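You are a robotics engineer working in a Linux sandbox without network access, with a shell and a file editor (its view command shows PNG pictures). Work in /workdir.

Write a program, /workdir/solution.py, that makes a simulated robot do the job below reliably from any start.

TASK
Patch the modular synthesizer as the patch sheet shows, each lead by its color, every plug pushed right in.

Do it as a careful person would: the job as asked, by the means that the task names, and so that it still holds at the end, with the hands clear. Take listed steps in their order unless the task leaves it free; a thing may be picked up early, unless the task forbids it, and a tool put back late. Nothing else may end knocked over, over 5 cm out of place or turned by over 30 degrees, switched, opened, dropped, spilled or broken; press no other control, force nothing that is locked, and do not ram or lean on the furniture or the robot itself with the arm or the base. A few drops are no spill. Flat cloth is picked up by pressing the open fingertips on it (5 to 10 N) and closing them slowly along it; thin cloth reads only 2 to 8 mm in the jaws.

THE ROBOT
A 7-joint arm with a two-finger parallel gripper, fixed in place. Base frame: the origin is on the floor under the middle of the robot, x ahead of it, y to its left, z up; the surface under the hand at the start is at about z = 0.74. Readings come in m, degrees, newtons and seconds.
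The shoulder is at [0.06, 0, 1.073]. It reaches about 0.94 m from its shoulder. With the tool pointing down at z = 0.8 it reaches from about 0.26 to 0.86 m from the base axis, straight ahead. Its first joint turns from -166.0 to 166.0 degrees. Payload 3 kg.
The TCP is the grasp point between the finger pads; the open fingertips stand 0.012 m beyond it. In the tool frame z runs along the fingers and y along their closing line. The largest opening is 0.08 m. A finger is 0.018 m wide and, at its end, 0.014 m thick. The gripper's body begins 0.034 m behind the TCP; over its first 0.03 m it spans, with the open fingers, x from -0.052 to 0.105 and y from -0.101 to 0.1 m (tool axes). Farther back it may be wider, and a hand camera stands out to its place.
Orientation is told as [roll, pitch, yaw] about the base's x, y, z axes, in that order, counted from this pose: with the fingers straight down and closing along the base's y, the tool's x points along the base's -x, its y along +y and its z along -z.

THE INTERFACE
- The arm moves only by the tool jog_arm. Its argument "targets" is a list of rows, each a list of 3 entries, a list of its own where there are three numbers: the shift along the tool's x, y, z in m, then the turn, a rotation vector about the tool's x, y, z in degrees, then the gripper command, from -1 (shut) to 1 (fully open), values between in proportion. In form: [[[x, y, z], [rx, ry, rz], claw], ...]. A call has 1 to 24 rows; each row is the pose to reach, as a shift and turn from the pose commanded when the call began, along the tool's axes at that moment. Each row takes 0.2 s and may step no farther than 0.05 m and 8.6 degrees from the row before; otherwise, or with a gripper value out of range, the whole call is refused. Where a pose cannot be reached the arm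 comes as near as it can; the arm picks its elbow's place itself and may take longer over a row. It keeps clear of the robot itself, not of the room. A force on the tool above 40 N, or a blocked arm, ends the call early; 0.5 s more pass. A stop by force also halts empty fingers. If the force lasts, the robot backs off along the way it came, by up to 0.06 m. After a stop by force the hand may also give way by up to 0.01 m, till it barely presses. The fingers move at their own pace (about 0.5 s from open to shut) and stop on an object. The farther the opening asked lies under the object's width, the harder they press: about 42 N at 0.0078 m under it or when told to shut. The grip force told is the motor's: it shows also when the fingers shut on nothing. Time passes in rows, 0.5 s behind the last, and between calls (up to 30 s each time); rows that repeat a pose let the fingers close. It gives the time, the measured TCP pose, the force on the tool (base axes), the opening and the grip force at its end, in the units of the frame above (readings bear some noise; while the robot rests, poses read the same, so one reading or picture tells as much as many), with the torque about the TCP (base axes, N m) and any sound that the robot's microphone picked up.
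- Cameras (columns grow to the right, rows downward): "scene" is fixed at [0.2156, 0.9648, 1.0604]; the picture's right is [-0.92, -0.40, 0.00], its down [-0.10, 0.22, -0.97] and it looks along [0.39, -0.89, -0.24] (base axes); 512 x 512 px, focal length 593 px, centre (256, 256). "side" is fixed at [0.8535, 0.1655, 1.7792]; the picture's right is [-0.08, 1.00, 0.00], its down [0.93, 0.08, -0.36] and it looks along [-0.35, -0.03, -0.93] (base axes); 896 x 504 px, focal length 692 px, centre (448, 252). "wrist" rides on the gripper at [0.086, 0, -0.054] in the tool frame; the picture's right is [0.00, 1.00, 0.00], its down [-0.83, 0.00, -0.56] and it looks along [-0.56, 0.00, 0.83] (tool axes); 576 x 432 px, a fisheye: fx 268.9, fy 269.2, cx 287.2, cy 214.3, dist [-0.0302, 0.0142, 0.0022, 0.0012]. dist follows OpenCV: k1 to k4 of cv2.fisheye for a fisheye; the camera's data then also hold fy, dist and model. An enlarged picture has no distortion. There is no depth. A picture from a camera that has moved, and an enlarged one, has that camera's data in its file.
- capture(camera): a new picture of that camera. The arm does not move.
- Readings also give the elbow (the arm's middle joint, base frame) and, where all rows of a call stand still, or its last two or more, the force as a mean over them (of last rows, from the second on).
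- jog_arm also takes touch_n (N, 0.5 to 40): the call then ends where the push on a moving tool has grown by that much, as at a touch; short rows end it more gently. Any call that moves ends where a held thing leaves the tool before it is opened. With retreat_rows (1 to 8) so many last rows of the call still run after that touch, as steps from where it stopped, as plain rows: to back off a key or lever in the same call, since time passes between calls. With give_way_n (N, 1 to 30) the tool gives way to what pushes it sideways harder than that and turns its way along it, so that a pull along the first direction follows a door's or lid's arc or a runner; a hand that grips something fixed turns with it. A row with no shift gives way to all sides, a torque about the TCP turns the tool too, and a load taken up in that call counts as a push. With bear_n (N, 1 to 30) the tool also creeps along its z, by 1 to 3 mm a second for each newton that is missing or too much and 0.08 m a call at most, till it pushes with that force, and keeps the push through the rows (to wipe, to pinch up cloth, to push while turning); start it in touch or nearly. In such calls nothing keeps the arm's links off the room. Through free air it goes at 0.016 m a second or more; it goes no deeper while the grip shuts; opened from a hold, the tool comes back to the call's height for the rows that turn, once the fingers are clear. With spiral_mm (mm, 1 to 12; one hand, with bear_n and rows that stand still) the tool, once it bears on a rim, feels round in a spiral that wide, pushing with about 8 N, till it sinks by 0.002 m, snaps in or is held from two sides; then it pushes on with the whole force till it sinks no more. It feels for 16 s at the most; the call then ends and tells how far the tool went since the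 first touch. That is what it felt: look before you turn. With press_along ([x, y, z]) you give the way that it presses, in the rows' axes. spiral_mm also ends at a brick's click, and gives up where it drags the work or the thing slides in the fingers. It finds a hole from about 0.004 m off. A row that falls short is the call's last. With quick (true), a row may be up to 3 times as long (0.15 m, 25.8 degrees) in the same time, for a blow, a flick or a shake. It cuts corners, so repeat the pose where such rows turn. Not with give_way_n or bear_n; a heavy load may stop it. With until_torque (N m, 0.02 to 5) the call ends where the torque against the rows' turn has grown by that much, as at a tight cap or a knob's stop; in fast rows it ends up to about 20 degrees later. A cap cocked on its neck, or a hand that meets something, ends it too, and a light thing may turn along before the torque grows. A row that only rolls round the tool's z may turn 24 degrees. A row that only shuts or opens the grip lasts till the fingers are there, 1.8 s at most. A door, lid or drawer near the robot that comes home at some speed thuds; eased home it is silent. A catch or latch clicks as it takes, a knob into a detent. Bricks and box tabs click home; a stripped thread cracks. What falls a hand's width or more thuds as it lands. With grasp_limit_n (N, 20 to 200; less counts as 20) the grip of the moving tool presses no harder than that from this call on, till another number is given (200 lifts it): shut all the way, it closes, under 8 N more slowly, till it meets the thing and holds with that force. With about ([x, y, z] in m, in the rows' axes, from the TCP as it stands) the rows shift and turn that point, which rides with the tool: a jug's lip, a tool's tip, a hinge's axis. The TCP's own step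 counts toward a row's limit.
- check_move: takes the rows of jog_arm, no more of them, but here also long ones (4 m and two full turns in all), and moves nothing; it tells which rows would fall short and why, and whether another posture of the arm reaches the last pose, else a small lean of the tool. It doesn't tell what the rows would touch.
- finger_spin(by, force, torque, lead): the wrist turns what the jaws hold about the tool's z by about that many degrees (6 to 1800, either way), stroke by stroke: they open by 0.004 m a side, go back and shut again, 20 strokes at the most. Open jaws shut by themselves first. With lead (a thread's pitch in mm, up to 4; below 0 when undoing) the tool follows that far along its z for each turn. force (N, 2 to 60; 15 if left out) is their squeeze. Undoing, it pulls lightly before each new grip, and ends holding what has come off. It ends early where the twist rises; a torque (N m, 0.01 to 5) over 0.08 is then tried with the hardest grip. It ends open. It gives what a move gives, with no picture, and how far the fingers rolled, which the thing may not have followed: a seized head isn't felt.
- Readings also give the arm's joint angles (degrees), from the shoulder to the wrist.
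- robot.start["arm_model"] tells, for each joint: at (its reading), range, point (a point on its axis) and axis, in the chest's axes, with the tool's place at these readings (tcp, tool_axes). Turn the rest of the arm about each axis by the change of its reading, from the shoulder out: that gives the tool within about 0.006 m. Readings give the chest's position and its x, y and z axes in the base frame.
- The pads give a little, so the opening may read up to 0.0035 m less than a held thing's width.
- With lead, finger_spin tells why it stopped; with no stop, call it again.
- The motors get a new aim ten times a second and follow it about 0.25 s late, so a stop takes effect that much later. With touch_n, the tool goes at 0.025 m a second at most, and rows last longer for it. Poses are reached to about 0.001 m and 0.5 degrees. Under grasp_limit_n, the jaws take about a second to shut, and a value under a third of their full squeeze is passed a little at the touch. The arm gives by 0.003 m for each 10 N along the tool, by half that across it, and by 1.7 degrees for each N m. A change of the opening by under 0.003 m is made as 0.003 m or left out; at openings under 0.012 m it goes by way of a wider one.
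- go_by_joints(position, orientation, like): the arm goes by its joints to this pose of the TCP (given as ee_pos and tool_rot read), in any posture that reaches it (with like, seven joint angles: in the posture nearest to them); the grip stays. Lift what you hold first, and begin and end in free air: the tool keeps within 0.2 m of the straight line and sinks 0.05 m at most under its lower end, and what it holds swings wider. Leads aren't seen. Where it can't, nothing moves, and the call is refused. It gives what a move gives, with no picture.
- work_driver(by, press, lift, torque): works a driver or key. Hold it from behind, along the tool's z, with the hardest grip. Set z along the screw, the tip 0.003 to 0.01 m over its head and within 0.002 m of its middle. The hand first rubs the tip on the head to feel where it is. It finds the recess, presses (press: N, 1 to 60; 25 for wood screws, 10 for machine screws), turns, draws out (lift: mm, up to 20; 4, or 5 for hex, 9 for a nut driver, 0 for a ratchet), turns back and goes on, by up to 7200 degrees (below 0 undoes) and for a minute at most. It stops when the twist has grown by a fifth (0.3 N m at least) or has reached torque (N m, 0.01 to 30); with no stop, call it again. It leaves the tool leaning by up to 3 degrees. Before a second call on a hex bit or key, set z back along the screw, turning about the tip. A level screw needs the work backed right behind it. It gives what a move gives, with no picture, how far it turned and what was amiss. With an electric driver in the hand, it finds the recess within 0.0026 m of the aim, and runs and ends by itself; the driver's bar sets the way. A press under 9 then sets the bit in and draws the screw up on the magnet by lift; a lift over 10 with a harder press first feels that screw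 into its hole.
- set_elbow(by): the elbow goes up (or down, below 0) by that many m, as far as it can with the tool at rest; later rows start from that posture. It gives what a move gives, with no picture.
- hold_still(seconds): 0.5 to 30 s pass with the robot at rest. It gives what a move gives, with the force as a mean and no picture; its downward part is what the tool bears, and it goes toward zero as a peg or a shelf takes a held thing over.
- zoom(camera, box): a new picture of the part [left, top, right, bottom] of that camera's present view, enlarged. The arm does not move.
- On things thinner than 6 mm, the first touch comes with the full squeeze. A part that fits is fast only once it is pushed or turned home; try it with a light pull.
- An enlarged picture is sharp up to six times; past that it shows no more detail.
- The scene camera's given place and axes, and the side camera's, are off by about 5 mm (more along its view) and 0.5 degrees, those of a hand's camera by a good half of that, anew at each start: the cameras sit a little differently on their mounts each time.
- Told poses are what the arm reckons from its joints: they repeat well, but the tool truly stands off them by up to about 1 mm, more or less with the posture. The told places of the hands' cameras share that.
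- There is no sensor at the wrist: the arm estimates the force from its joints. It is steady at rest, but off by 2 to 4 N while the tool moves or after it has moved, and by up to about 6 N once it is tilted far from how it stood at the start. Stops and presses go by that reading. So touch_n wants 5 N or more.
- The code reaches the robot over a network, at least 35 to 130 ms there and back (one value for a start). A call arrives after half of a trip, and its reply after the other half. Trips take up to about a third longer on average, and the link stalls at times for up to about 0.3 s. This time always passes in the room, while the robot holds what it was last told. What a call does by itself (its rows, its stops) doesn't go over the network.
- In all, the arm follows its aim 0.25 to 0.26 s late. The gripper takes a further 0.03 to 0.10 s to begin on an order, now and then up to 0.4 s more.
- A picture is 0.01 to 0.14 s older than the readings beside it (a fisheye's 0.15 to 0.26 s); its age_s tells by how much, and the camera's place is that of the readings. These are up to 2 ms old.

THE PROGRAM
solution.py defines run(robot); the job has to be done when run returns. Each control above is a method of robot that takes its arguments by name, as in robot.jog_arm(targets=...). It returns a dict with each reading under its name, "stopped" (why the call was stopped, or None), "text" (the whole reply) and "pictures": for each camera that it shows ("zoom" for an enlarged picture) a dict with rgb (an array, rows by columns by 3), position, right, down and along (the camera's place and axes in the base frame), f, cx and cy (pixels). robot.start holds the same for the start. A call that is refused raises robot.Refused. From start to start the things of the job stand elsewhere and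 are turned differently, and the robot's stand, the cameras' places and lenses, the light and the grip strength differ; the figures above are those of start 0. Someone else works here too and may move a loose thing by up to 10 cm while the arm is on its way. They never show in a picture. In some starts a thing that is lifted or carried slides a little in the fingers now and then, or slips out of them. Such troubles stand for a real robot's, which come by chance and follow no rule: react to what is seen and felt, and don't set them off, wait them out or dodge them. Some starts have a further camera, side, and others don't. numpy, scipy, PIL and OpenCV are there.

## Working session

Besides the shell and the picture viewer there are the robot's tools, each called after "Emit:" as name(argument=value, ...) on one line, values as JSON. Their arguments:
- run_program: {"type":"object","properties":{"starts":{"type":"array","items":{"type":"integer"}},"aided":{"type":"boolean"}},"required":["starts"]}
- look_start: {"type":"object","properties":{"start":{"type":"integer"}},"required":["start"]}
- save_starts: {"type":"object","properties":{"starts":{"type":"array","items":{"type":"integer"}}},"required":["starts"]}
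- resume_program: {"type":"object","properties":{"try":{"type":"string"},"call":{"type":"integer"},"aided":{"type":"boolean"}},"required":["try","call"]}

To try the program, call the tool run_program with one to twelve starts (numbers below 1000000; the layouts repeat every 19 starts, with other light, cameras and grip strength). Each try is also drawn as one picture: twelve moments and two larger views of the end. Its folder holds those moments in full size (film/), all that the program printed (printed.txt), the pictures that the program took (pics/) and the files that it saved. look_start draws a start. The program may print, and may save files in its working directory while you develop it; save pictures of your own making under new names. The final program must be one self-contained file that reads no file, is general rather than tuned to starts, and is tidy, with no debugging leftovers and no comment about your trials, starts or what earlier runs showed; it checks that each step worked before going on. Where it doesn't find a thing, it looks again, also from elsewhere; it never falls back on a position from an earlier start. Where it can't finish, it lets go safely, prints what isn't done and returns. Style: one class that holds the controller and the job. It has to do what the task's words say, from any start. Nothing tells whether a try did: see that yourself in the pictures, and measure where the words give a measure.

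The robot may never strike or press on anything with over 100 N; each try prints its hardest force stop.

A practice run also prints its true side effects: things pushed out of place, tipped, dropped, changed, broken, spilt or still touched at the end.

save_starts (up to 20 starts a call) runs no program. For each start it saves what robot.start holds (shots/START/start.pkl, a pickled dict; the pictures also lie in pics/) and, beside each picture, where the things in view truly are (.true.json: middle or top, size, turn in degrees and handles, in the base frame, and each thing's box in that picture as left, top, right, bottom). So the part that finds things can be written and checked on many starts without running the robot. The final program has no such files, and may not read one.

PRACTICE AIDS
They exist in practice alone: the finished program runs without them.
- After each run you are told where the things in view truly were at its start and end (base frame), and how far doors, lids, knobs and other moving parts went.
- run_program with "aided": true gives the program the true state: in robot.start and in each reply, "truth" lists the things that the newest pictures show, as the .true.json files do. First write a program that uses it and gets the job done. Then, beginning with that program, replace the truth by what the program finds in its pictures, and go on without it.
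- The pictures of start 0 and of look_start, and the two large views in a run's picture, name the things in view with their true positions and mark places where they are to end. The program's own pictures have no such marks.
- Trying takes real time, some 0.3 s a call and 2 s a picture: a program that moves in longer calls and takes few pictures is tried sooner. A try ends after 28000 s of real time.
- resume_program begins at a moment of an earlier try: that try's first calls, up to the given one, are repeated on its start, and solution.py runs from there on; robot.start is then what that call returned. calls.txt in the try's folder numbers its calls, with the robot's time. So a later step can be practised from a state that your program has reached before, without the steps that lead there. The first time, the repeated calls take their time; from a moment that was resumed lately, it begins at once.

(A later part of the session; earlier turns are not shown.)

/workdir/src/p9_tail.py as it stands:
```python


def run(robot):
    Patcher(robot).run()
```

```bash
cd /workdir; wc -l src/*.py; cat mk.sh lg.sh; cat src/p0_head.py src/p1_arm.py
```

```text
   70 src/dev.py
  164 src/p0_head.py
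  161 src/p1_arm.py
   87 src/p2_cam.py
  236 src/p3_synth.py
  183 src/p4_plug.py
  131 src/p5_hand.py
  111 src/p6_insert.py
  108 src/p7_job.py
    4 src/p9_tail.py
    1 src/x0.py
   14 src/x1.py
   11 src/x2.py
 1281 total
#!/bin/bash
# mk.sh            -> clean solution;  mk.sh x.py -> solution with dev harness and x.py
cd /workdir/src
cat p[0-8]_*.py | sed -e :a -e '/^\n*$/{$d;N;ba' -e '}' > ../main.py; cat p9_tail.py >> ../main.py
if [ $# -gt 0 ]; then cat ../main.py dev.py "$@" > ../solution.py; else cp ../main.py ../solution.py; fi
python3 -m py_compile ../solution.py
#!/bin/bash
# lg.sh run_start  -> short log
grep -v '^   \[' runs/$1/log.txt | grep -v '^fit_panel\|^plan_ins\|^fit_either_way (1\|^caught_at None\|^read_sheet\|_lead ==\|_lead TROUBLE' | tr -d "'(),"  | cut -c1-${2:-170}
"""Patches a modular synthesizer as its patch sheet shows.

Lengths are in metres and angles in radians. The panel frame has its origin in the middle of the
front panel, u toward the back of the case, v to its left and h up. A plug's pose is the middle
of its barrel's front face and the unit axis from there to the tail.
"""
import itertools

import cv2
import numpy as np
from scipy import ndimage
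from scipy.optimize import least_squares, minimize
from scipy.spatial.transform import Rotation


class Patcher:
    """The controller and the job."""

    UP = np.array([0.0, 0.0, 1.0])
    TOOL_DOWN = np.diag([-1.0, 1.0, -1.0])
    TABLE_Z = 0.74

    CASE_HALF = np.array([0.074, 0.205])
    CASE_HEIGHT = 0.047
    MODULE_WIDTH = 0.076
    JACKS = {
        "SEQUENCER PITCH": (0.0, 0.171), "SEQUENCER CLOCK": (-0.04, 0.171),
        "SEQUENCER GATE": (-0.04, 0.133), "OSCILLATOR PITCH": (0.0, 0.095),
        "OSCILLATOR RAMP": (0.0, 0.057), "OSCILLATOR PULSE": (-0.04, 0.057),
        "ENVELOPE GATE": (-0.04, 0.019), "ENVELOPE OUT": (-0.04, -0.019),
        "FILTER IN": (0.0, -0.057), "FILTER CUTOFF": (-0.04, -0.057),
        "FILTER OUT": (0.0, -0.095), "AMPLIFIER IN": (0.0, -0.133),
        "AMPLIFIER LEVEL": (-0.04, -0.133), "AMPLIFIER OUT": (-0.04, -0.171),
    }

    HUES = {"red": 2, "yellow": 46, "green": 129, "blue": 224, "purple": 269}

    DIAGRAM_SCALE = 1.05
    DIAGRAM_HEIGHT = 0.13
    SHEET_LEAN = np.radians(30)
    SHEET_BOX = ((-0.2, -0.215, -0.1), (0.105, 0.215, 0.0))

    # A plug's outline as (distance behind the barrel's front face, radius).
    PROFILE = np.array([(s, 6.0) for s in (1.5, 3, 4.5, 6, 10, 14, 18, 21, 23)]
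                       + [(25, 5.55), (26, 5.1), (27, 4.65), (29.5, 3.43), (31.5, 3.21), (33.5, 2.99),
                          (35.5, 2.77)]) / 1000
    BARREL = 0.006
    PIN = 0.014
    TAIL = 0.037
    HOLD = 0.017    # how far behind the front face the pads take the barrel
    OVER = 0.065    # how high over a grasp the hand takes its last look
    HANG = 0.31     # how high a plug has to be held for the rest of its lead to hang free
    GAP = 0.023     # the opening with which the fingers pass a plug

    # Points on the hull of the hand and wrist, without the fingers, in the tool frame.
    HAND = np.array(
        [(x, y, z) for x, z in ((-0.02, -0.034), (0.02, -0.034), (-0.024, -0.06), (0.024, -0.06),
                                (-0.03, -0.09), (0.03, -0.09)) for y in np.linspace(-0.1, 0.1, 11)]
        + [(x, y, z) for x, z in ((-0.052, -0.043), (-0.052, -0.066), (-0.052, -0.09), (0.05, -0.065),
                                  (0.074, -0.062), (0.098, -0.046), (0.111, -0.066))
           for y in (-0.017, 0.0, 0.017)]
        + [(r * np.cos(a), r * np.sin(a), z) for r, z in ((0.044, -0.107), (0.055, -0.15), (0.06, -0.21))
           for a in np.arange(8) * np.pi / 4])
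    MAST = np.array([-0.16, 0.17])

    class Trouble(Exception):
        """A step that did not work."""

    def __init__(self, robot):
        self.robot = robot
        self.state = robot.start
        self.opening = robot.start["opening"]
        self.lens = robot.start["pictures"]["wrist"]
        self.mount = np.zeros(6)    # error of the wrist camera's place and axes, in its own axes
        self.white = np.ones(3)     # the colour of grey things in the wrist camera
        self.case = None            # x, y, z and heading of the panel frame
        self.sheet = None           # origin and axes of the diagram on the sheet
        self.edge = None            # outward normal and offset of the table's front edge
        self.table_z = self.TABLE_Z
        self.seated = {}            # jack name -> colour of the plug in it
        self.last_seen = {}         # colour -> where its loose plugs lay
        self.free = set()           # the colours of the leads that are not caught under the case
        self.pulled = set()         # the colours of the caught leads that have had one pull
        self.trail = []             # the poses and postures through which the held plug has come

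        model = robot.start["arm_model"]
        chest = np.array(robot.start["chest axes"]).T
        origin = np.array(robot.start["chest position"])
        self.joint_zero = np.radians(model["at"])
        self.joint_range = np.radians(model["range"])
        self.joint_points = np.array(model["point"]) @ chest.T + origin
        self.joint_axes = self.unit(np.array(model["axis"]) @ chest.T)
        self.tool_zero = (chest @ model["tcp"] + origin, chest @ np.array(model["tool_axes"]).T)
        self.seeds = np.random.default_rng(0).uniform(*self.joint_range.T, (200, 7))
        self.seeds[:, 1:3] = self.seeds[:, 1:3] * 0.5 + (0.5, 0)

    # ------------------------------------------------------------------ geometry

    @staticmethod
    def unit(vectors):
        return vectors / np.maximum(np.linalg.norm(vectors, axis=-1, keepdims=True), 1e-12)

    @staticmethod
    def level(heading):
        """The level unit vector with that heading."""
        return np.array([np.cos(heading), np.sin(heading), 0.0])

    @classmethod
    def attitude(cls, heading, pitch=0.0, roll=0.0):
        """Tool axes; a positive pitch leans the wrist toward the heading, away from the camera."""
        return Rotation.from_euler("xyz", [roll, pitch, heading]).as_matrix() @ cls.TOOL_DOWN

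    @staticmethod
    def between(first, last, step, turn):
        """Evenly spaced poses after the first one, up to the last."""
        shift = last[0] - first[0]
        spin = Rotation.from_matrix(first[1].T @ last[1]).as_rotvec()
        count = int(np.ceil(max(np.linalg.norm(shift) / step, np.linalg.norm(spin) / turn, 1e-6)))
        return [(first[0] + shift * k / count, first[1] @ Rotation.from_rotvec(spin * k / count).as_matrix())
                for k in range(1, count + 1)]

    def panel_axes(self, case=None):
        heading = (self.case if case is None else case)[3]
        return np.array([self.level(heading), self.level(heading + np.pi / 2), self.UP])

    def from_panel(self, u, v, h=0.0, case=None):
        case = self.case if case is None else case
        return case[:3] + np.stack(np.broadcast_arrays(u, v, h), -1) @ self.panel_axes(case)

    def to_panel(self, points):
        return (points - self.case[:3]) @ self.panel_axes().T

    @staticmethod
    def box_distance(points, low, high):
        outside = np.maximum(np.subtract(low, points), np.subtract(points, high))
        return np.linalg.norm(np.maximum(outside, 0), axis=-1) + np.minimum(outside.max(-1), 0)

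    def case_distance(self, points):
        """Level distance of points from the case."""
        return self.box_distance(self.to_panel(points)[..., :2], -self.CASE_HALF, self.CASE_HALF)

    def clearance(self, points):
        """Distance of points from the case, its knobs, the seated plugs and the sheet."""
        if self.case is None:
            return points[..., 2] - (self.TABLE_Z + 0.2)
        local = self.to_panel(points)
        boxes = [((*-self.CASE_HALF, -1), (*self.CASE_HALF, 0.003)), ((0.025, -0.19, -1), (0.045, 0.19, 0.014))]
        for u, v in map(self.JACKS.get, self.seated):
            boxes.append(((u - 0.005, v - 0.005, -1), (u + 0.005, v + 0.005, 0.04)))
        gaps = [self.box_distance(local, *box) for box in boxes]
        if self.sheet is None:
            gaps.append(self.box_distance(local, (0.15, -0.4, -1), (1, 0.4, 0.25)))
        else:
            gaps.append(self.box_distance((points - self.sheet[0]) @ self.sheet[1].T, *self.SHEET_BOX))
        return np.min(gaps, axis=0)

    def hand_clearance(self, position, axes):
        """Least distance of the hand from the things; the fingertips alone may be at the table."""
        fingers = [(x, side * (self.GAP / 2 + width), z) for x in (-0.009, 0.009) for side in (-1, 1)
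                   for width, z in ((0.014, 0.012), (0.019, -0.015))]
        points = np.asarray(position)[..., None, :] + np.r_[self.HAND, fingers] @ np.swapaxes(axes, -1, -2)
        over_table = points[..., :len(self.HAND), 2].min(-1) - self.table_z
        return np.minimum(self.clearance(points).min(-1), over_table)

    # ------------------------------------------------------------------ arm postures

    def forward(self, joints):
        """Tool position and axes, and each joint's point and axis, for rows of joint angles."""
        turn = np.tile(np.eye(3), (len(joints), 1, 1))
        shift = np.zeros((len(joints), 3))
        points, axes = [], []
        for point, axis, angle in zip(self.joint_points, self.joint_axes, (joints - self.joint_zero).T):
            points.append(turn @ point + shift)
            axes.append(turn @ axis)
            skew = np.cross(np.eye(3), axis)
            angle = angle[:, None, None]
            turn = turn @ (np.eye(3) + np.sin(angle) * skew + (1 - np.cos(angle)) * (skew @ skew))
            shift = points[-1] - turn @ point
        return turn @ self.tool_zero[0] + shift, turn @ self.tool_zero[1], np.stack(points, 1), np.stack(axes, 1)

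    def tool_pose(self, joints):
        position, axes, _, _ = self.forward(joints[None])
        return position[0], axes[0]

    def joint_room(self, joints):
        return np.minimum(joints - self.joint_range[:, 0], self.joint_range[:, 1] - joints)

    def inverse(self, joints, pose, rounds):
        """Postures near the given ones that reach a pose, and how far each is from its limits."""
        for _ in range(rounds):
            position, axes, points, lines = self.forward(joints)
            spin = Rotation.from_matrix(pose[1] @ axes.transpose(0, 2, 1)).as_rotvec()
            error = np.c_[pose[0] - position, 0.3 * spin]
            if np.abs(error).max() < 1e-4:
                break
            jacobian = np.concatenate([np.cross(lines, position[:, None] - points), 0.3 * lines], 2)
            weighted = jacobian * np.clip(self.joint_room(joints) / 0.6, 0.05, 1)[..., None]
            gram = jacobian.transpose(0, 2, 1) @ weighted + 5e-5 * np.eye(6)
            step = (weighted @ np.linalg.solve(gram, error[..., None]))[..., 0]
            step /= np.maximum(1, np.abs(step).max(1, keepdims=True) / 0.5)
            joints = np.clip(joints + step, *self.joint_range.T)
        reached = np.linalg.norm(error, axis=1) < 0.002
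        return joints, np.where(reached, np.minimum(self.joint_room(joints).min(1), self.arm_room(joints)), -1)

    def arm_room(self, joints):
        """How well the arm keeps off its own mast and column and off the table; 0 is too near."""
        position, _, points, _ = self.forward(joints)
        shoulder, elbow, wrist, flange = (points[:, k] for k in (0, 3, 4, 6))
        links = np.stack([(shoulder + elbow) / 2, elbow, 0.7 * elbow + 0.3 * wrist, 0.3 * elbow + 0.7 * wrist], 1)
        hand = np.stack([wrist, flange, position], 1)
        mast = np.linalg.norm(np.concatenate([links, hand], 1)[..., :2] - self.MAST, axis=2).min(1)
        column = np.linalg.norm(hand[..., :2] - shoulder[:, None, :2], axis=2).min(1)
        return 6 * np.min([mast - 0.12, column - 0.15, elbow[:, 2] - 0.97, wrist[:, 2] - self.table_z - 0.11], 0)

    def plan(self, poses, from_here=False):
        """Joint angles for a run of poses, and their least room; None where the arm cannot do it."""
        joints = self.joints[None] if from_here else np.r_[[self.joints], self.seeds]
        course, room, last = [], np.inf, self.pose if from_here else None
        for pose in poses:
            for part in self.between(last, pose, 0.06, 0.3) if last else [pose]:
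                joints, free = self.inverse(joints, part, 8 if last else 30)
                room = np.minimum(room, free)
                keep = room > 0.03
                if not keep.any():
                    return None, 0.0
                joints, room, course = joints[keep], room[keep], [rows[keep] for rows in course]
            course.append(joints)
            last = pose
        twist = np.maximum(np.abs(course)[..., 2].max(0) - 1.2, 0)
        change = np.linalg.norm(course[0] - self.joints, axis=1)
        best = np.argmax(np.minimum(room, 0.35) - 0.04 * change - 0.4 * twist)
        return [rows[best] for rows in course], room[best]

    # ------------------------------------------------------------------ moving

    @property
    def joints(self):
        return np.radians(self.state["joint angles"])

    @property
    def pose(self):
        turn = Rotation.from_euler("xyz", self.state["tool_rot"], degrees=True).as_matrix()
        return np.array(self.state["ee_pos"]), turn @ self.TOOL_DOWN

    def jog(self, position=None, axes=None, step=0.03, rest=0, **options):
        """Moves in a straight line; tells whether the move ran to its end."""
        here = self.pose
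        goal = (here[0] if position is None else position, here[1] if axes is None else axes)
        claw = float(np.clip(self.opening / 0.04 - 1, -1, 1))
        rows = [[((p - here[0]) @ here[1]).tolist(), Rotation.from_matrix(here[1].T @ r).as_rotvec(True).tolist(),
                 claw] for p, r in self.between(here, goal, step, 0.13)]
        rows += rows[-1:] * rest
        self.state = self.robot.jog_arm(targets=rows[:24], **options)
        if self.state["stopped"]:
            return False
        return len(rows) <= 24 or self.jog(*goal, step=step, rest=min(rest, 2), **options)

    def set_opening(self, opening):
        self.opening = opening
        self.jog(rest=2)

    def swing(self, pose, joints):
        """One move by joints."""
        angles = Rotation.from_matrix(pose[1] @ self.TOOL_DOWN).as_euler("xyz", degrees=True)
        self.state = self.robot.go_by_joints(position=pose[0].tolist(), orientation=angles.tolist(),
                                             like=np.degrees(joints).tolist())
        if self.state["stopped"] or np.linalg.norm(self.pose[0] - pose[0]) > 0.01:
            raise self.Trouble(f"a move fell short: {self.state['stopped']}")

    def way_is_clear(self, postures):
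        """Whether moves by joints through these postures keep off the things and the robot."""
        way = np.concatenate([np.linspace(a, b, 20) for a, b in zip(postures, postures[1:])])
        position, axes, points, _ = self.forward(way)
        gap = self.hand_clearance(position, axes)
        leeway = np.minimum(np.linalg.norm(position - position[0], axis=1),
                            np.linalg.norm(position - position[-1], axis=1))
        over_table = position[:, 2] - self.table_z
        return bool(np.all(gap > np.minimum(min(gap[0], gap[-1]) - 0.003 + 0.3 * leeway, 0.05))
                    and np.all(over_table > np.minimum(min(over_table[[0, -1]]) - 0.003, 0.1))
                    and self.clearance(points[:, 4:]).min() > 0.06 and points[:, 4:, 2].max() < 1.42
                    and self.arm_room(way).min() > min(0, self.arm_room(way[:1])[0]) - 0.1)

    def raised(self, joints, height):
        """The posture that has the tool straight above its place, at least that high over the table."""
        position, axes = self.tool_pose(joints)
        if position[2] > self.table_z + height - 0.01:
            return joints
        joints, room = self.inverse(joints[None], (np.r_[position[:2], self.table_z + height], axes), 15)
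        return joints[0] if room[0] > -0.5 else None

    def travel(self, pose, joints):
        """Takes the empty hand to a pose and posture, over the things that are in the way."""
        bearing = np.arctan2(*(self.pose[0] + pose[0])[1::-1])
        homes = [np.array([turn, -0.1, 0, 2.3, 0, 0.95, roll]) for turn in (bearing, (self.joints[0] + joints[0]) / 2)
                 for roll in ((self.joints[6] + joints[6]) / 2, 0)]
        for via, height in itertools.product([[]] + [[home] for home in homes], (0.0, 0.17, 0.25, 0.33)):
            stops = [self.joints, self.raised(self.joints, height), *via, self.raised(joints, height), joints]
            if any(stop is None for stop in stops) or not self.way_is_clear(stops):
                continue
            try:
                for first, last in zip(stops, stops[1:]):
                    parts = int(np.ceil(np.abs(last - first).max() / 1.3 - 0.01))
                    for part in np.linspace(first, last, parts + 1)[1:]:
                        self.swing(pose if np.allclose(part, joints) else self.tool_pose(part), part)
                return
            except self.robot.Refused:
                continue
        raise self.Trouble("there was no clear way for the arm")

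    def glide(self, pose, joints):
        """One short move by joints or, where that is refused, in a straight line."""
        try:
            self.swing(pose, joints)
        except self.robot.Refused:
            if not self.jog(*pose) or np.linalg.norm(self.pose[0] - pose[0]) > 0.01:
                raise self.Trouble("the arm could not follow the way") from None

    def carry(self, poses, course):
        """Takes the held plug through planned poses, as long as its lead stays slack."""
        for pose, joints in zip(poses, course):
            self.trail.append((self.pose, self.joints))
            self.glide(pose, joints)
            if np.linalg.norm(self.state["wrist_force"]) > 16:
                raise self.Trouble("a lead caught on something")
```

```bash
cd /workdir; cat src/p5_hand.py src/p6_insert.py
```

```text
    # ------------------------------------------------------------------ taking and laying plugs

    def middle(self, plug):
        return plug[0] + self.HOLD * plug[1]

    def tail(self, plug):
        return plug[0] + self.TAIL * plug[1]

    def lying(self, middle, heading):
        """A plug that lies on the table with its tail toward the heading."""
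        axis = self.level(heading)
        return np.r_[middle[:2], self.table_z + self.BARREL] - self.HOLD * axis, axis

    def grasp_pose(self, plug, lean, roll=0.0, flip=False):
        """The tool pose that takes a plug as low on the pads as a table under it would allow."""
        heading = np.arctan2(plug[1][1], plug[1][0])
        tilt = Rotation.from_rotvec(np.arcsin(plug[1][2]) * self.level(heading - np.pi / 2)).as_matrix()
        heading += np.pi * flip
        height = 0.012 * np.cos(lean) + 0.009 * abs(np.sin(lean)) + 0.018 * abs(roll) - 0.0048
        axes = Rotation.from_rotvec(roll * self.level(heading)).as_matrix() @ self.attitude(heading, lean)
        return self.middle(plug) + tilt @ (height * self.UP + 0.003 * np.sin(lean) * self.level(heading)), tilt @ axes

    def above(self, pose, height):
        return pose[0] + height * self.UP, pose[1]

    def is_free(self, poses, margin=0.003):
        return min(self.hand_clearance(*pose) for pose in poses) > margin

    def in_steps(self, poses, step=0.11, turn=0.6):
        """The poses with others between them, near enough for nearly straight moves by joints."""
        return poses[:1] + [part for pair in zip(poses, poses[1:]) for part in self.between(*pair, step, turn)]

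    def look_again(self, colour, plug, spread):
        """The plug's pose as the camera sees it now, or None if it is not near there."""
        picture = self.zoom(plug[0] + np.outer((-0.022, 0.048), plug[1]))
        seen, share = self.fit_plug([picture], colour, plug, spread)
        self.hook(colour, picture, plug, seen, share)
        if share < 0.6 or np.linalg.norm(self.middle(seen) - self.middle(plug)) > 0.012:
            return None
        if abs(self.middle(seen)[2] - self.table_z - self.BARREL) < 0.002 and abs(seen[1][2]) < 0.07:
            return self.lying(self.middle(seen), np.arctan2(seen[1][1], seen[1][0]))
        return seen

    def take(self, colour, plug, grasp, joints):
        """Goes over a plug, looks at it again, and grips it; returns the plug as it lay."""
        self.set_opening(0.05)
        self.travel(self.above(self.grasp_pose(plug, *grasp), self.OVER), joints)
        self.settle()
        seen = self.look_again(colour, plug, (0.004, 0.004, 0.0003, 0.15, 0.01))
        if not seen and self.case_distance(self.middle(plug)) > 0.06:
            raise self.Trouble("the plug was no longer where it had been")
        plug = seen or plug
        goal = self.grasp_pose(plug, *grasp)
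        self.opening = self.GAP
        self.jog(*self.above(goal, 0.025), rest=2)
        self.jog(*goal, step=0.003, rest=2, touch_n=8)
        if np.linalg.norm(self.pose[0] - goal[0]) > 0.004:
            raise self.Trouble("something was under the fingers")
        plug = self.look_again(colour, plug, (0.004, 0.002, 0.0003, 0.1, 0.01)) or plug
        goal = self.grasp_pose(plug, *grasp)
        if np.linalg.norm(self.pose[0] - goal[0]) > 0.002:
            self.jog(*goal, step=0.003, rest=2, touch_n=8)
        self.set_opening(0.0)
        self.trail = [(self.pose, self.joints)]
        if not 0.008 < self.state["opening"] < 0.018:
            raise self.Trouble("the fingers did not get the plug")
        return plug

    def lay_down(self, pose):
        """Lowers the held plug to a pose, or till it touches, and lets go."""
        self.jog(*self.above(pose, 0.018))
        self.jog(*self.above(pose, 0.001), step=0.003, touch_n=7)
        self.set_opening(self.GAP)
        self.trail = []
        self.jog(self.pose[0] + self.OVER * self.UP)

    def route(self, start, end):
        """The points of a way over the table that leads round the front corners of the case."""
        gaps = self.case_distance(np.linspace(start, end, 20))
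        if gaps[0] < 0 or gaps.min() > min(0.05, gaps[0] - 0.002, gaps[-1] - 0.002):
            return [start, end]
        v = max(self.to_panel(np.array([start, end]))[:, 1], key=abs)
        return [start, np.r_[self.from_panel(-0.15, np.sign(v) * 0.26)[:2], start[2]], end]

    def parking_spots(self, picture, colour, near, other):
        """Free places for a plug from which it can be taken for pushing in, the nearest first."""
        points, rgb, seen = self.top_view(picture, self.from_panel(-0.1, 0), 0.6, 0.002)
        taken = np.any([self.colour_mask(rgb, each, 1) for each in self.HUES if each != colour], axis=0)
        room = ndimage.distance_transform_edt(~(taken & seen & (self.case_distance(points) > 0.005))) * 0.002
        points, room = points[::3, ::3].reshape(-1, 3), room[::3, ::3].ravel()
        costs = (np.linalg.norm(points - near, axis=1) + 5 * np.maximum(0, 0.04 - room)
                 + 3 * np.maximum(0, 0.06 - self.from_edge(points))
                 + 5 * np.maximum(0, 0.125 - self.case_distance(points))
                 + 5 * np.maximum(0, 0.06 - np.linalg.norm(points - other, axis=1))
                 + 2 * np.maximum(0, self.to_panel(points)[:, 0] + 0.06))
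        spots = []
        for point in points[np.argsort(costs)[:1500]]:
            if len(spots) < 5 and self.from_edge(point) > 0.015 and all(
                    np.linalg.norm(point - spot) > 0.04 for spot in spots):
                spots.append(point)
        return [self.lying(spot, self.case[3]) for spot in spots]

    def plan_shift(self, plug, spot, pull=None):
        """A grasp and a way that take a plug to a spot, first pulling it by a given shift; or None."""
        for roll, lean, flip in itertools.product((0, 0.14, -0.14), (0, 0.35, -0.3, 0.7, 1.1), (False, True)):
            start = self.grasp_pose(plug, lean, roll, flip)
            end = self.above(self.grasp_pose(spot, min(lean, 0.75), roll, flip), 0.028 * np.sin(max(0, lean - 0.75)))
            if not self.is_free([start, end]):
                continue
            poses = [self.above(start, 0.04)] if pull is None else self.in_steps(
                [self.above(start, 0.012), (start[0] + pull, start[1])], 0.06)
            way = self.route(poses[-1][0], np.r_[end[0][:2], max(start[0][2], end[0][2]) + 0.04])
            poses += self.in_steps([(point, start[1]) for point in way[:-1]] + [(way[-1], end[1])])[1:]
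            if self.is_free(poses):
                course, room = self.plan([self.above(start, self.OVER), start, *poses, end])
                if room > (0.1 if pull is None else 0.2):
                    return (lean, roll, flip), course[0], poses, course[2:-1], end
        return None

    def shift(self, colour, plug, spots, pull=None):
        """Carries a plug to the first of the spots to which there is a way; tells whether there was one."""
        way = next(filter(None, (self.plan_shift(plug, spot, pull) for spot in spots)), None)
        if way:
            grasp, joints, poses, course, end = way
            self.take(colour, plug, grasp, joints)
            self.jog(self.pose[0] + (poses[0][0][2] - self.pose[0][2]) * self.UP)
            self.carry(poses[1:], course[1:])
            self.lay_down(end)
            self.last_seen[colour] = (self.middle(plug) + 2 * end[0]) / 3
        return bool(way)

    # ------------------------------------------------------------------ pushing plugs in

    def first_way(self, grasp, lean, jack, side):
        """The way for a lead's first plug: it lifts the lead and lands the other plug before the case."""
        height = self.table_z + self.HANG
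        over = np.r_[self.from_panel(-0.215, self.JACKS[jack][1] + 0.03 * side)[:2], height]
        points = self.route(np.r_[grasp[0][:2], height], over)
        axes = self.attitude(self.case[3], lean)
        return [self.above(grasp, 0.04), (points[0], grasp[1])] + [(point, axes) for point in points[1:]]

    def second_way(self, grasp, axes, jack, first):
        """The way for a lead's second plug: up and back, so that the loop comes to lie behind the jacks."""
        u, v = self.JACKS[jack]
        between = (v + self.JACKS[first][1]) / 2
        back = max(b for b in (0.0, 0.03, 0.06) if b == 0 or self.is_free(
            [(self.from_panel(b, between, 0.11), axes)], 0.05))
        return [self.above(grasp, 0.04), self.above(grasp, 0.1), (self.from_panel(u, between, 0.18), axes),
                (self.from_panel(u + back, between, 0.13), axes)]

    def plan_insertion(self, plug, jack, first=None, side=0):
        """A grasp and a way that take a plug to a jack, or None; first is the jack with the other plug."""
        best = (0.06, None)
        for lean, turn in itertools.product((0.66, 0.78), (0.0, 0.3, -0.3, 0.6, -0.6)):
            grasp = self.grasp_pose(plug, lean)
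            tip = (plug[0] - self.PIN * plug[1] - grasp[0]) @ grasp[1]
            axes = self.attitude(self.case[3] + turn, lean - np.pi / 2)
            home = (self.from_panel(*self.JACKS[jack], -self.PIN) - axes @ tip, axes)
            if best[0] > 0.17 or not self.is_free([grasp]) or not self.is_free([home], 0.0):
                continue
            way = self.second_way(grasp, axes, jack, first) if first else self.first_way(grasp, lean, jack, side)
            poses = self.in_steps(way + [self.above(home, self.PIN + 0.035)])
            course, room = self.plan([home, *poses[::-1], grasp, self.above(grasp, self.OVER)])
            if room - 0.05 * abs(turn) > best[0] and self.is_free(poses):
                best = (room - 0.05 * abs(turn), ((lean,), course[-1], poses, course[-3:0:-1]))
        return best[1]

    def sight_hole(self, jack):
        """Where a jack is as seen from just above it; only errors across the line of sight show."""
        hole = self.from_panel(*self.JACKS[jack])
        picture = self.zoom(hole + np.outer((-0.055, 0.055), self.panel_axes()[1]))
        seen = self.sight_jacks(picture, 0.006)
        if not seen:
            raise self.Trouble("the jacks were not where they had been")
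        error = np.r_[np.median([seen[name] - self.JACKS[name] for name in seen], axis=0), 0] @ self.panel_axes()
        sight = self.unit(hole - picture["position"])
        return hole + error - (error @ sight) * sight

    def push_in(self, hole, tip):
        """Feels for the hole with the pin's tip, given in the tool frame, and pushes the plug home."""
        axes = self.pose[1]

        def tip_at():
            return self.pose[0] + self.pose[1] @ tip

        def move_tip(point, **options):
            return self.jog(self.pose[0] + point - tip_at(), axes, **options)

        for u, v in ((0, 0), (1.8, 0), (-1.8, 0), (3.6, 0), (-3.6, 0), (0.9, 1.5), (-0.9, -1.5), (-0.9, 1.5),
                     (0.9, -1.5), (5.4, 0), (-5.4, 0)):
            aim = hole + (v * axes[:, 1] - u * self.unit(axes[:, 0] * (1, 1, 0))) / 1000
            move_tip(aim + 0.004 * self.UP, step=0.015, rest=2)
            move_tip(aim + 0.003 * self.UP, rest=2)
            move_tip(aim - 0.007 * self.UP, step=0.001, rest=2, touch_n=7)
            if tip_at()[2] < hole[2] - 0.0025:
                break
            self.jog(self.pose[0] + 0.006 * self.UP)
        else:
            return False
        for force in (25, 30):
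            self.jog(self.pose[0] - 0.02 * self.UP, step=0.001, rest=2, touch_n=force)
            snapped = "heard" in self.state["text"]
            depth = hole[2] - tip_at()[2]
            self.jog(self.pose[0] + 0.00022 * max(0, self.state["wrist_force"][2] - 3) * self.UP, rest=2)
            if snapped and depth > self.PIN - 0.003:
                return True
        return depth > self.PIN - 0.001

    def insert(self, colour, plug, jack, way):
        """Takes a lying plug and pushes it into a jack."""
        grasp, joints, poses, course = way
        plug = self.take(colour, plug, grasp, joints)
        if self.state["opening"] > 0.0125:
            raise self.Trouble("the fingers got more than the plug")
        position, axes = self.pose
        front, axis = (plug[0] - position) @ axes * (1, 0, 1), self.unit(plug[1] @ axes * (1, 0, 1))
        self.jog(position + 0.04 * self.UP)
        self.carry(poses[1:], course[1:])
        self.settle()
        hole = self.sight_hole(jack)
        position, axes = self.pose
        held = (position + axes @ front, axes @ axis)
        picture = self.zoom(held[0] + np.outer((-0.022, 0.046), held[1]))
        seen, share = self.fit_plug([picture], colour, held, (0.003, 0.001, 0.0001, 0.005, 0.002), axes[:, 1])
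        tip = (seen[0] - self.PIN * seen[1] - position) @ axes
        self.hook(colour, picture, held, seen, share)
        if not self.push_in(hole, tip):
            self.jog(self.pose[0] + 0.05 * self.UP, step=0.005)
            raise self.Trouble("the plug did not go in")
        self.set_opening(self.GAP)
        self.seated[jack], self.trail = colour, []
        self.last_seen[colour] = self.from_panel(-0.14, self.JACKS[jack][1], -self.CASE_HEIGHT)
        position, axes = self.pose
        self.jog(position - 0.04 * axes[:, 2], step=0.01)
        self.settle()
        spot = self.from_panel(*self.JACKS[jack])
        self.proud = self.stands_in(self.zoom(spot + np.outer((-0.01, 0.05), self.UP)), colour, jack)
        self.jog(self.pose[0] - 0.02 * axes[:, 2] + 0.07 * self.UP)

    def hook(self, *a):
        pass
```

```bash
cd /workdir; cat src/p7_job.py src/p9_tail.py src/dev.py src/x2.py t13.py t14.py
```

```text
    # ------------------------------------------------------------------ the job

    def free_lead(self, colour, plugs, picture, caught):
        """Pulls a lead out from under the case by one of its plugs."""
        pinch, outward = caught
        plugs = sorted(plugs, key=lambda plug: np.linalg.norm(self.tail(plug) - pinch))
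        for plug, other in zip(plugs, plugs[::-1]):
            enough = 0.35 - min(np.linalg.norm(self.tail(other) - pinch), 0.15)
            for length, rise, turn in itertools.product((enough, 0.2), (0.1, 0.5), (0, 0.4, -0.4, 0.8, -0.8)):
                way = Rotation.from_rotvec(turn * self.UP).apply(outward) * np.cos(rise) + self.UP * np.sin(rise)
                pull = pinch + length * way - self.tail(plug)
                goal = self.grasp_pose(plug, 0.0)
                if self.plan([(goal[0] + pull, goal[1])])[1] < 0.25:
                    continue
                spots = self.parking_spots(picture, colour, self.middle(plug) + pull * (1, 1, 0), self.middle(other))
                if self.shift(colour, plug, spots[:2], pull):
                    (self.free if length == enough or colour in self.pulled else self.pulled).add(colour)
                    return
        self.free.add(colour)

    def begin_lead(self, colour, jacks):
        """One step toward a lead's first plug: frees the lead, lays a plug ready or pushes it in."""
        plugs, crowding, picture = self.find_plugs(colour, 2)
        caught = colour not in self.free and self.caught_at(picture, colour)
        if caught:
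            return self.free_lead(colour, plugs, picture, caught)
        self.free.add(colour)
        choices = sorted(zip(plugs, plugs[::-1], crowding), key=lambda choice: (
            choice[2] - min(self.case_distance(self.middle(choice[0])), 0.12)))
        jacks = sorted(jacks, key=lambda name: self.JACKS[name][1])
        for plug, other, crowded in choices:
            left = np.cross(plug[1], self.middle(other) - self.middle(plug))[2] >= 0
            jack = jacks[0 if left else 1]
            way = crowded < 0.04 and self.plan_insertion(plug, jack, side=1 if left else -1)
            if way:
                return self.insert(colour, plug, jack, way)
        for plug, other, _ in choices:
            spots = self.parking_spots(picture, colour, self.middle(plug), self.middle(other))
            if self.shift(colour, plug, (spot for spot in spots if self.plan_insertion(spot, jacks[0]))):
                return None
        raise self.Trouble("no way was found to take a plug")

    def finish_lead(self, colour, jacks):
        """One step toward a lead's second plug: lays it ready or pushes it in."""
        jack, first = sorted(jacks, key=lambda name: name in self.seated)
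        (plug,), (crowded,), picture = self.find_plugs(colour, 1)
        way = crowded < 0.04 and self.plan_insertion(plug, jack, first)
        if way:
            return self.insert(colour, plug, jack, way)
        anchor = self.from_panel(*self.JACKS[first], -self.CASE_HEIGHT)
        spots = self.parking_spots(picture, colour, anchor - 0.18 * self.panel_axes()[0], anchor)
        if not self.shift(colour, plug, spots):
            raise self.Trouble("no way was found to take the plug")
        return None

    def recover(self):
        """Takes a held plug back to where it was picked up, and lifts the hand clear."""
        if self.trail and self.state["opening"] > 0.005:
            try:
                for pose, joints in self.trail[:0:-1]:
                    self.glide(pose, joints)
                self.lay_down(self.trail[0][0])
            except self.Trouble:
                self.jog(self.trail[0][0][0] + 0.01 * self.UP, step=0.01, touch_n=10)
        self.trail = []
        self.set_opening(self.GAP)
        self.jog(np.r_[self.pose[0][:2], max(self.pose[0][2], self.table_z + 0.14)])

    def survey(self):
        """Finds the synthesizer, reads the sheet and notes where the leads lie."""
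        self.find_case()
        self.calibrate()
        patch = self.read_sheet()
        for v in (0.33, -0.33):
            place = self.from_panel(-0.07, v, -self.CASE_HEIGHT)
            self.look_at(place, 0.36, self.case[3], 0.3)
            picture = self.capture()
            for colour in patch:
                spots = [spot for spot in self.plug_spots(picture, colour, place) if self.to_panel(spot)[0] < 0.08]
                if len(spots) >= 2:
                    self.last_seen[colour] = np.median(spots, axis=0)
        return patch

    def run(self):
        patch = self.survey()

        def rank(colour):
            row = min(self.JACKS[jack][0] for jack in patch[colour])
            return -row, abs(self.to_panel(self.last_seen.get(colour, self.case[:3]))[1])

        order = sorted(patch, key=rank)
        for colour in order:
            troubles = 0
            for _ in range(10):
                done = sum(jack in self.seated for jack in patch[colour])
                if done == 2 or troubles == 3:
                    break
                try:
                    self.check_case()
                    if done == 0:
                        self.begin_lead(colour, patch[colour])
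                    else:
                        self.finish_lead(colour, patch[colour])
                except (self.Trouble, self.robot.Refused) as trouble:
                    print(f"{colour} lead: {trouble}")
                    troubles += 1
                    self.recover()
        print(len(self.seated), "seated")


def run(robot):
    Patcher(robot).run()


# ======================= dev harness =======================
import time, pickle, traceback, json
LOG = open('log.txt', 'w')
def log(*a):
    print(*a, file=LOG); LOG.flush()
def r4(x, n=4): return np.round(np.asarray(x, float), n).tolist()
class Proxy:
    def __init__(s, robot):
        s._r = robot; s.start = robot.start; s.Refused = robot.Refused; s.n = 0; s.truth = None; s.t = 0
    def __getattr__(s, name):
        f = getattr(s._r, name)
        def g(**kw):
            s.n += 1
            try: o = f(**kw)
            except s.Refused as e:
                log(f'   [{s.n}] {name} REFUSED {e}'); s.n -= 1; raise
            if 'truth' in o: s.truth = o['truth']
            s.t = o.get('t', s.t)
            if name in ('jog_arm', 'go_by_joints'):
                heard = [l for l in o['text'].split('\n') if l.startswith('heard')]
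                log(f"   [{s.n}] {name[:3]} t{o['t']} p{o['ee_pos']} r{o['tool_rot']} F{o['wrist_force']} op{o['opening']} q{np.round(o['joint angles']).astype(int).tolist()}", (o['stopped'] or '')[:60], *heard)
            elif name in ('capture', 'zoom'):
                log(f'   [{s.n}] {name}')
            return o
        return g
def trace(name, show=lambda s, a, r: ''):
    f = getattr(Patcher, name)
    def g(s, *a, **k):
        t = time.process_time()
        try: r = f(s, *a, **k)
        except Patcher.Trouble as e:
            log(f'{name} TROUBLE {e}'); raise
        log(f'{name} {show(s, a, r)} ' + (f'cpu{time.process_time()-t:.0f}' if time.process_time()-t > 3 else ''))
        return r
    setattr(Patcher, name, g)
trace('fit_panel', lambda s, a, r: (r, [len(f) for _, f in a[0]], r4(s.case), r4(s.mount * 1000, 1)))
def pl(s, plug):
    a = plug[1] @ s.panel_axes().T
    return f"{np.round(s.to_panel(s.middle(plug)) * 1000).astype(int).tolist()} hd{np.degrees(np.arctan2(a[1], a[0])):.0f} tl{np.degrees(np.arcsin(a[2])):.0f}"
def true_err(s, colour, plug):
    T = [t for t in (s.robot.truth or []) if t['name'] == colour + ' patch plug']
    if not T: return ''
    c = plug[0] + 0.0115 * plug[1]; t = min(T, key=lambda t: np.linalg.norm(t['centre'] - c))
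    return f"err{r4((np.array(t['centre']) - c) @ s.panel_axes().T * 1000, 1)} T{90 - t.get('tilt', 0)}"
trace('find_plugs', lambda s, a, r: (a[0], [pl(s, p) + f' cr{c:.2f} ' + true_err(s, a[0], p) for p, c in zip(r[0], r[1])]))
trace('caught_at', lambda s, a, r: r and (r4(s.to_panel(r[0]), 3), r4(r[1] @ s.panel_axes().T, 2)))
trace('take', lambda s, a, r: (a[0], r4(a[2], 2), pl(s, r), true_err(s, a[0], r)))
trace('plan_insertion', lambda s, a, r: (pl(s, a[0]), a[1], r is not None))
trace('plan_shift', lambda s, a, r: (pl(s, a[0]), '->', pl(s, a[1]), len(a) > 2 and a[2] is not None and r4(a[2] @ s.panel_axes().T, 2), r and r4(r[0], 2)))
trace('push_in', lambda s, a, r: r)
trace('sight_hole', lambda s, a, r: (a[0], r4((s.to_panel(r) - np.r_[s.JACKS[a[0]], 0]) * 1000, 1)))
trace('stands_in', lambda s, a, r: (a[1:], r and round(float(r) * 1000, 2)))
trace('fit_either_way', lambda s, a, r: (len(a[0]), pl(s, r[0]), round(r[1], 2), true_err(s, a[1], r[0])))
trace('read_sheet', lambda s, a, r: len(r))
trace('find_case', lambda s, a, r: r4(s.case))
for name in ('begin_lead', 'finish_lead'): trace(name, lambda s, a, r: '=' * 10)
DATA = []
def hook(s, colour, picture, guess, seen, share):
    log(' look' if s.opening else 'HELD', pl(s, seen), f'sh{share:.2f}', true_err(s, colour, seen))
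    if s.robot.truth:
        DATA.append(dict(colour=colour, picture={k: v for k, v in picture.items() if k != colour}, guess=guess, seen=seen, pose=s.pose, opening=s.opening, white=s.white, mount=s.mount, case=s.case,
                         truth=[t for t in s.robot.truth if t['name'] == colour + ' patch plug']))
        pickle.dump(DATA, open('looks.pkl', 'wb'))
Patcher.hook = hook
def run(robot):
    s = Patcher(Proxy(robot))
    try: s.run()
    finally: log('END', s.robot.t, 'cpu', time.process_time())

_glide = Patcher.glide
def glide(s, pose, joints):
    _glide(s, pose, joints)
    if len(s.seated) < 3 and len(s.seated) % 2 == 0:
        s.robot.capture(camera='scene')
        T = [t for t in s.robot.truth if 'plug' in t['name']]
        if not T: return
        held = min(T, key=lambda t: np.linalg.norm(t['centre'] - s.pose[0]))
        log('  tcp', np.round(s.to_panel(s.pose[0]) * 1000).astype(int), [(np.round(s.to_panel(np.array(t['centre'])) * 1000).astype(int).tolist(), 90 - t.get('tilt', 0)) for t in T if t['name'] == held['name'] and t is not held])
Patcher.glide = glide
from off import *
def load(n):
    d=pickle.load(open(f'runs/010_start{n}/survey.pkl','rb'))
    s=Patcher(Fake(d['start'])); s.case=np.array(d['case']); s.mount=np.array(d['mount']); s.table_z=s.case[2]-s.CASE_HEIGHT
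    s.study_table(d['wide']); 
    s.sheet=s.find_sheet(d['sheetz']) if 'sheetz' in d else None
    return s,d
if __name__=='__main__':
    s,d=load(7)
    print(s.case, s.edge, s.sheet and s.to_panel(s.sheet[0]))
    plug=s.lying(s.from_panel(-0.193,-0.175),s.case[3])
    grasp=s.grasp_pose(plug,s.TILT)
    print('grasp',grasp[0],s.hand_clearance(*grasp))
    tip=(plug[0]-s.PIN*plug[1]-grasp[0])@grasp[1]; print('tip',tip)
    for jack in s.JACKS:
        u,v=s.JACKS[jack]
        axes=s.attitude(s.case[3],s.TILT-np.pi/2)
        home=(s.from_panel(u,v,-s.PIN)-axes@tip,axes)
        t=time.time(); c,room=s.plan([home])
        print(jack,r4(home[0]),round(s.hand_clearance(*home),4),round(room,2),c and np.degrees(c[0]).round(), round(time.time()-t,2))
from t13 import *
for n in (0,2,3,4,5,7,9,11,12,14,16):
    s,d=load(n)
    out=[]
    t=time.time()
    for jack in ("SEQUENCER PITCH","SEQUENCER GATE","OSCILLATOR PITCH","ENVELOPE GATE","FILTER IN","AMPLIFIER IN","AMPLIFIER LEVEL"):
        v=s.JACKS[jack][1]
        a=s.plan_insertion(s.lying(s.from_panel(-0.12,0.36),s.case[3]),jack,side=1);c=s.plan_insertion(s.lying(s.from_panel(-0.1,-0.4),s.case[3]),jack,side=1)
        ax=s.unit(np.array([0.9,0.2,0.35]))@s.panel_axes()
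        b=s.plan_insertion((s.from_panel(-0.15,v,-0.034)-0.017*ax,ax),jack,'ENVELOPE OUT')
        out.append(f'{int(a is not None)}{int(c is not None)}{int(b is not None)}')
    print(n,round(np.hypot(*s.case[:2]),2),' '.join(out),round(time.time()-t,1))
```

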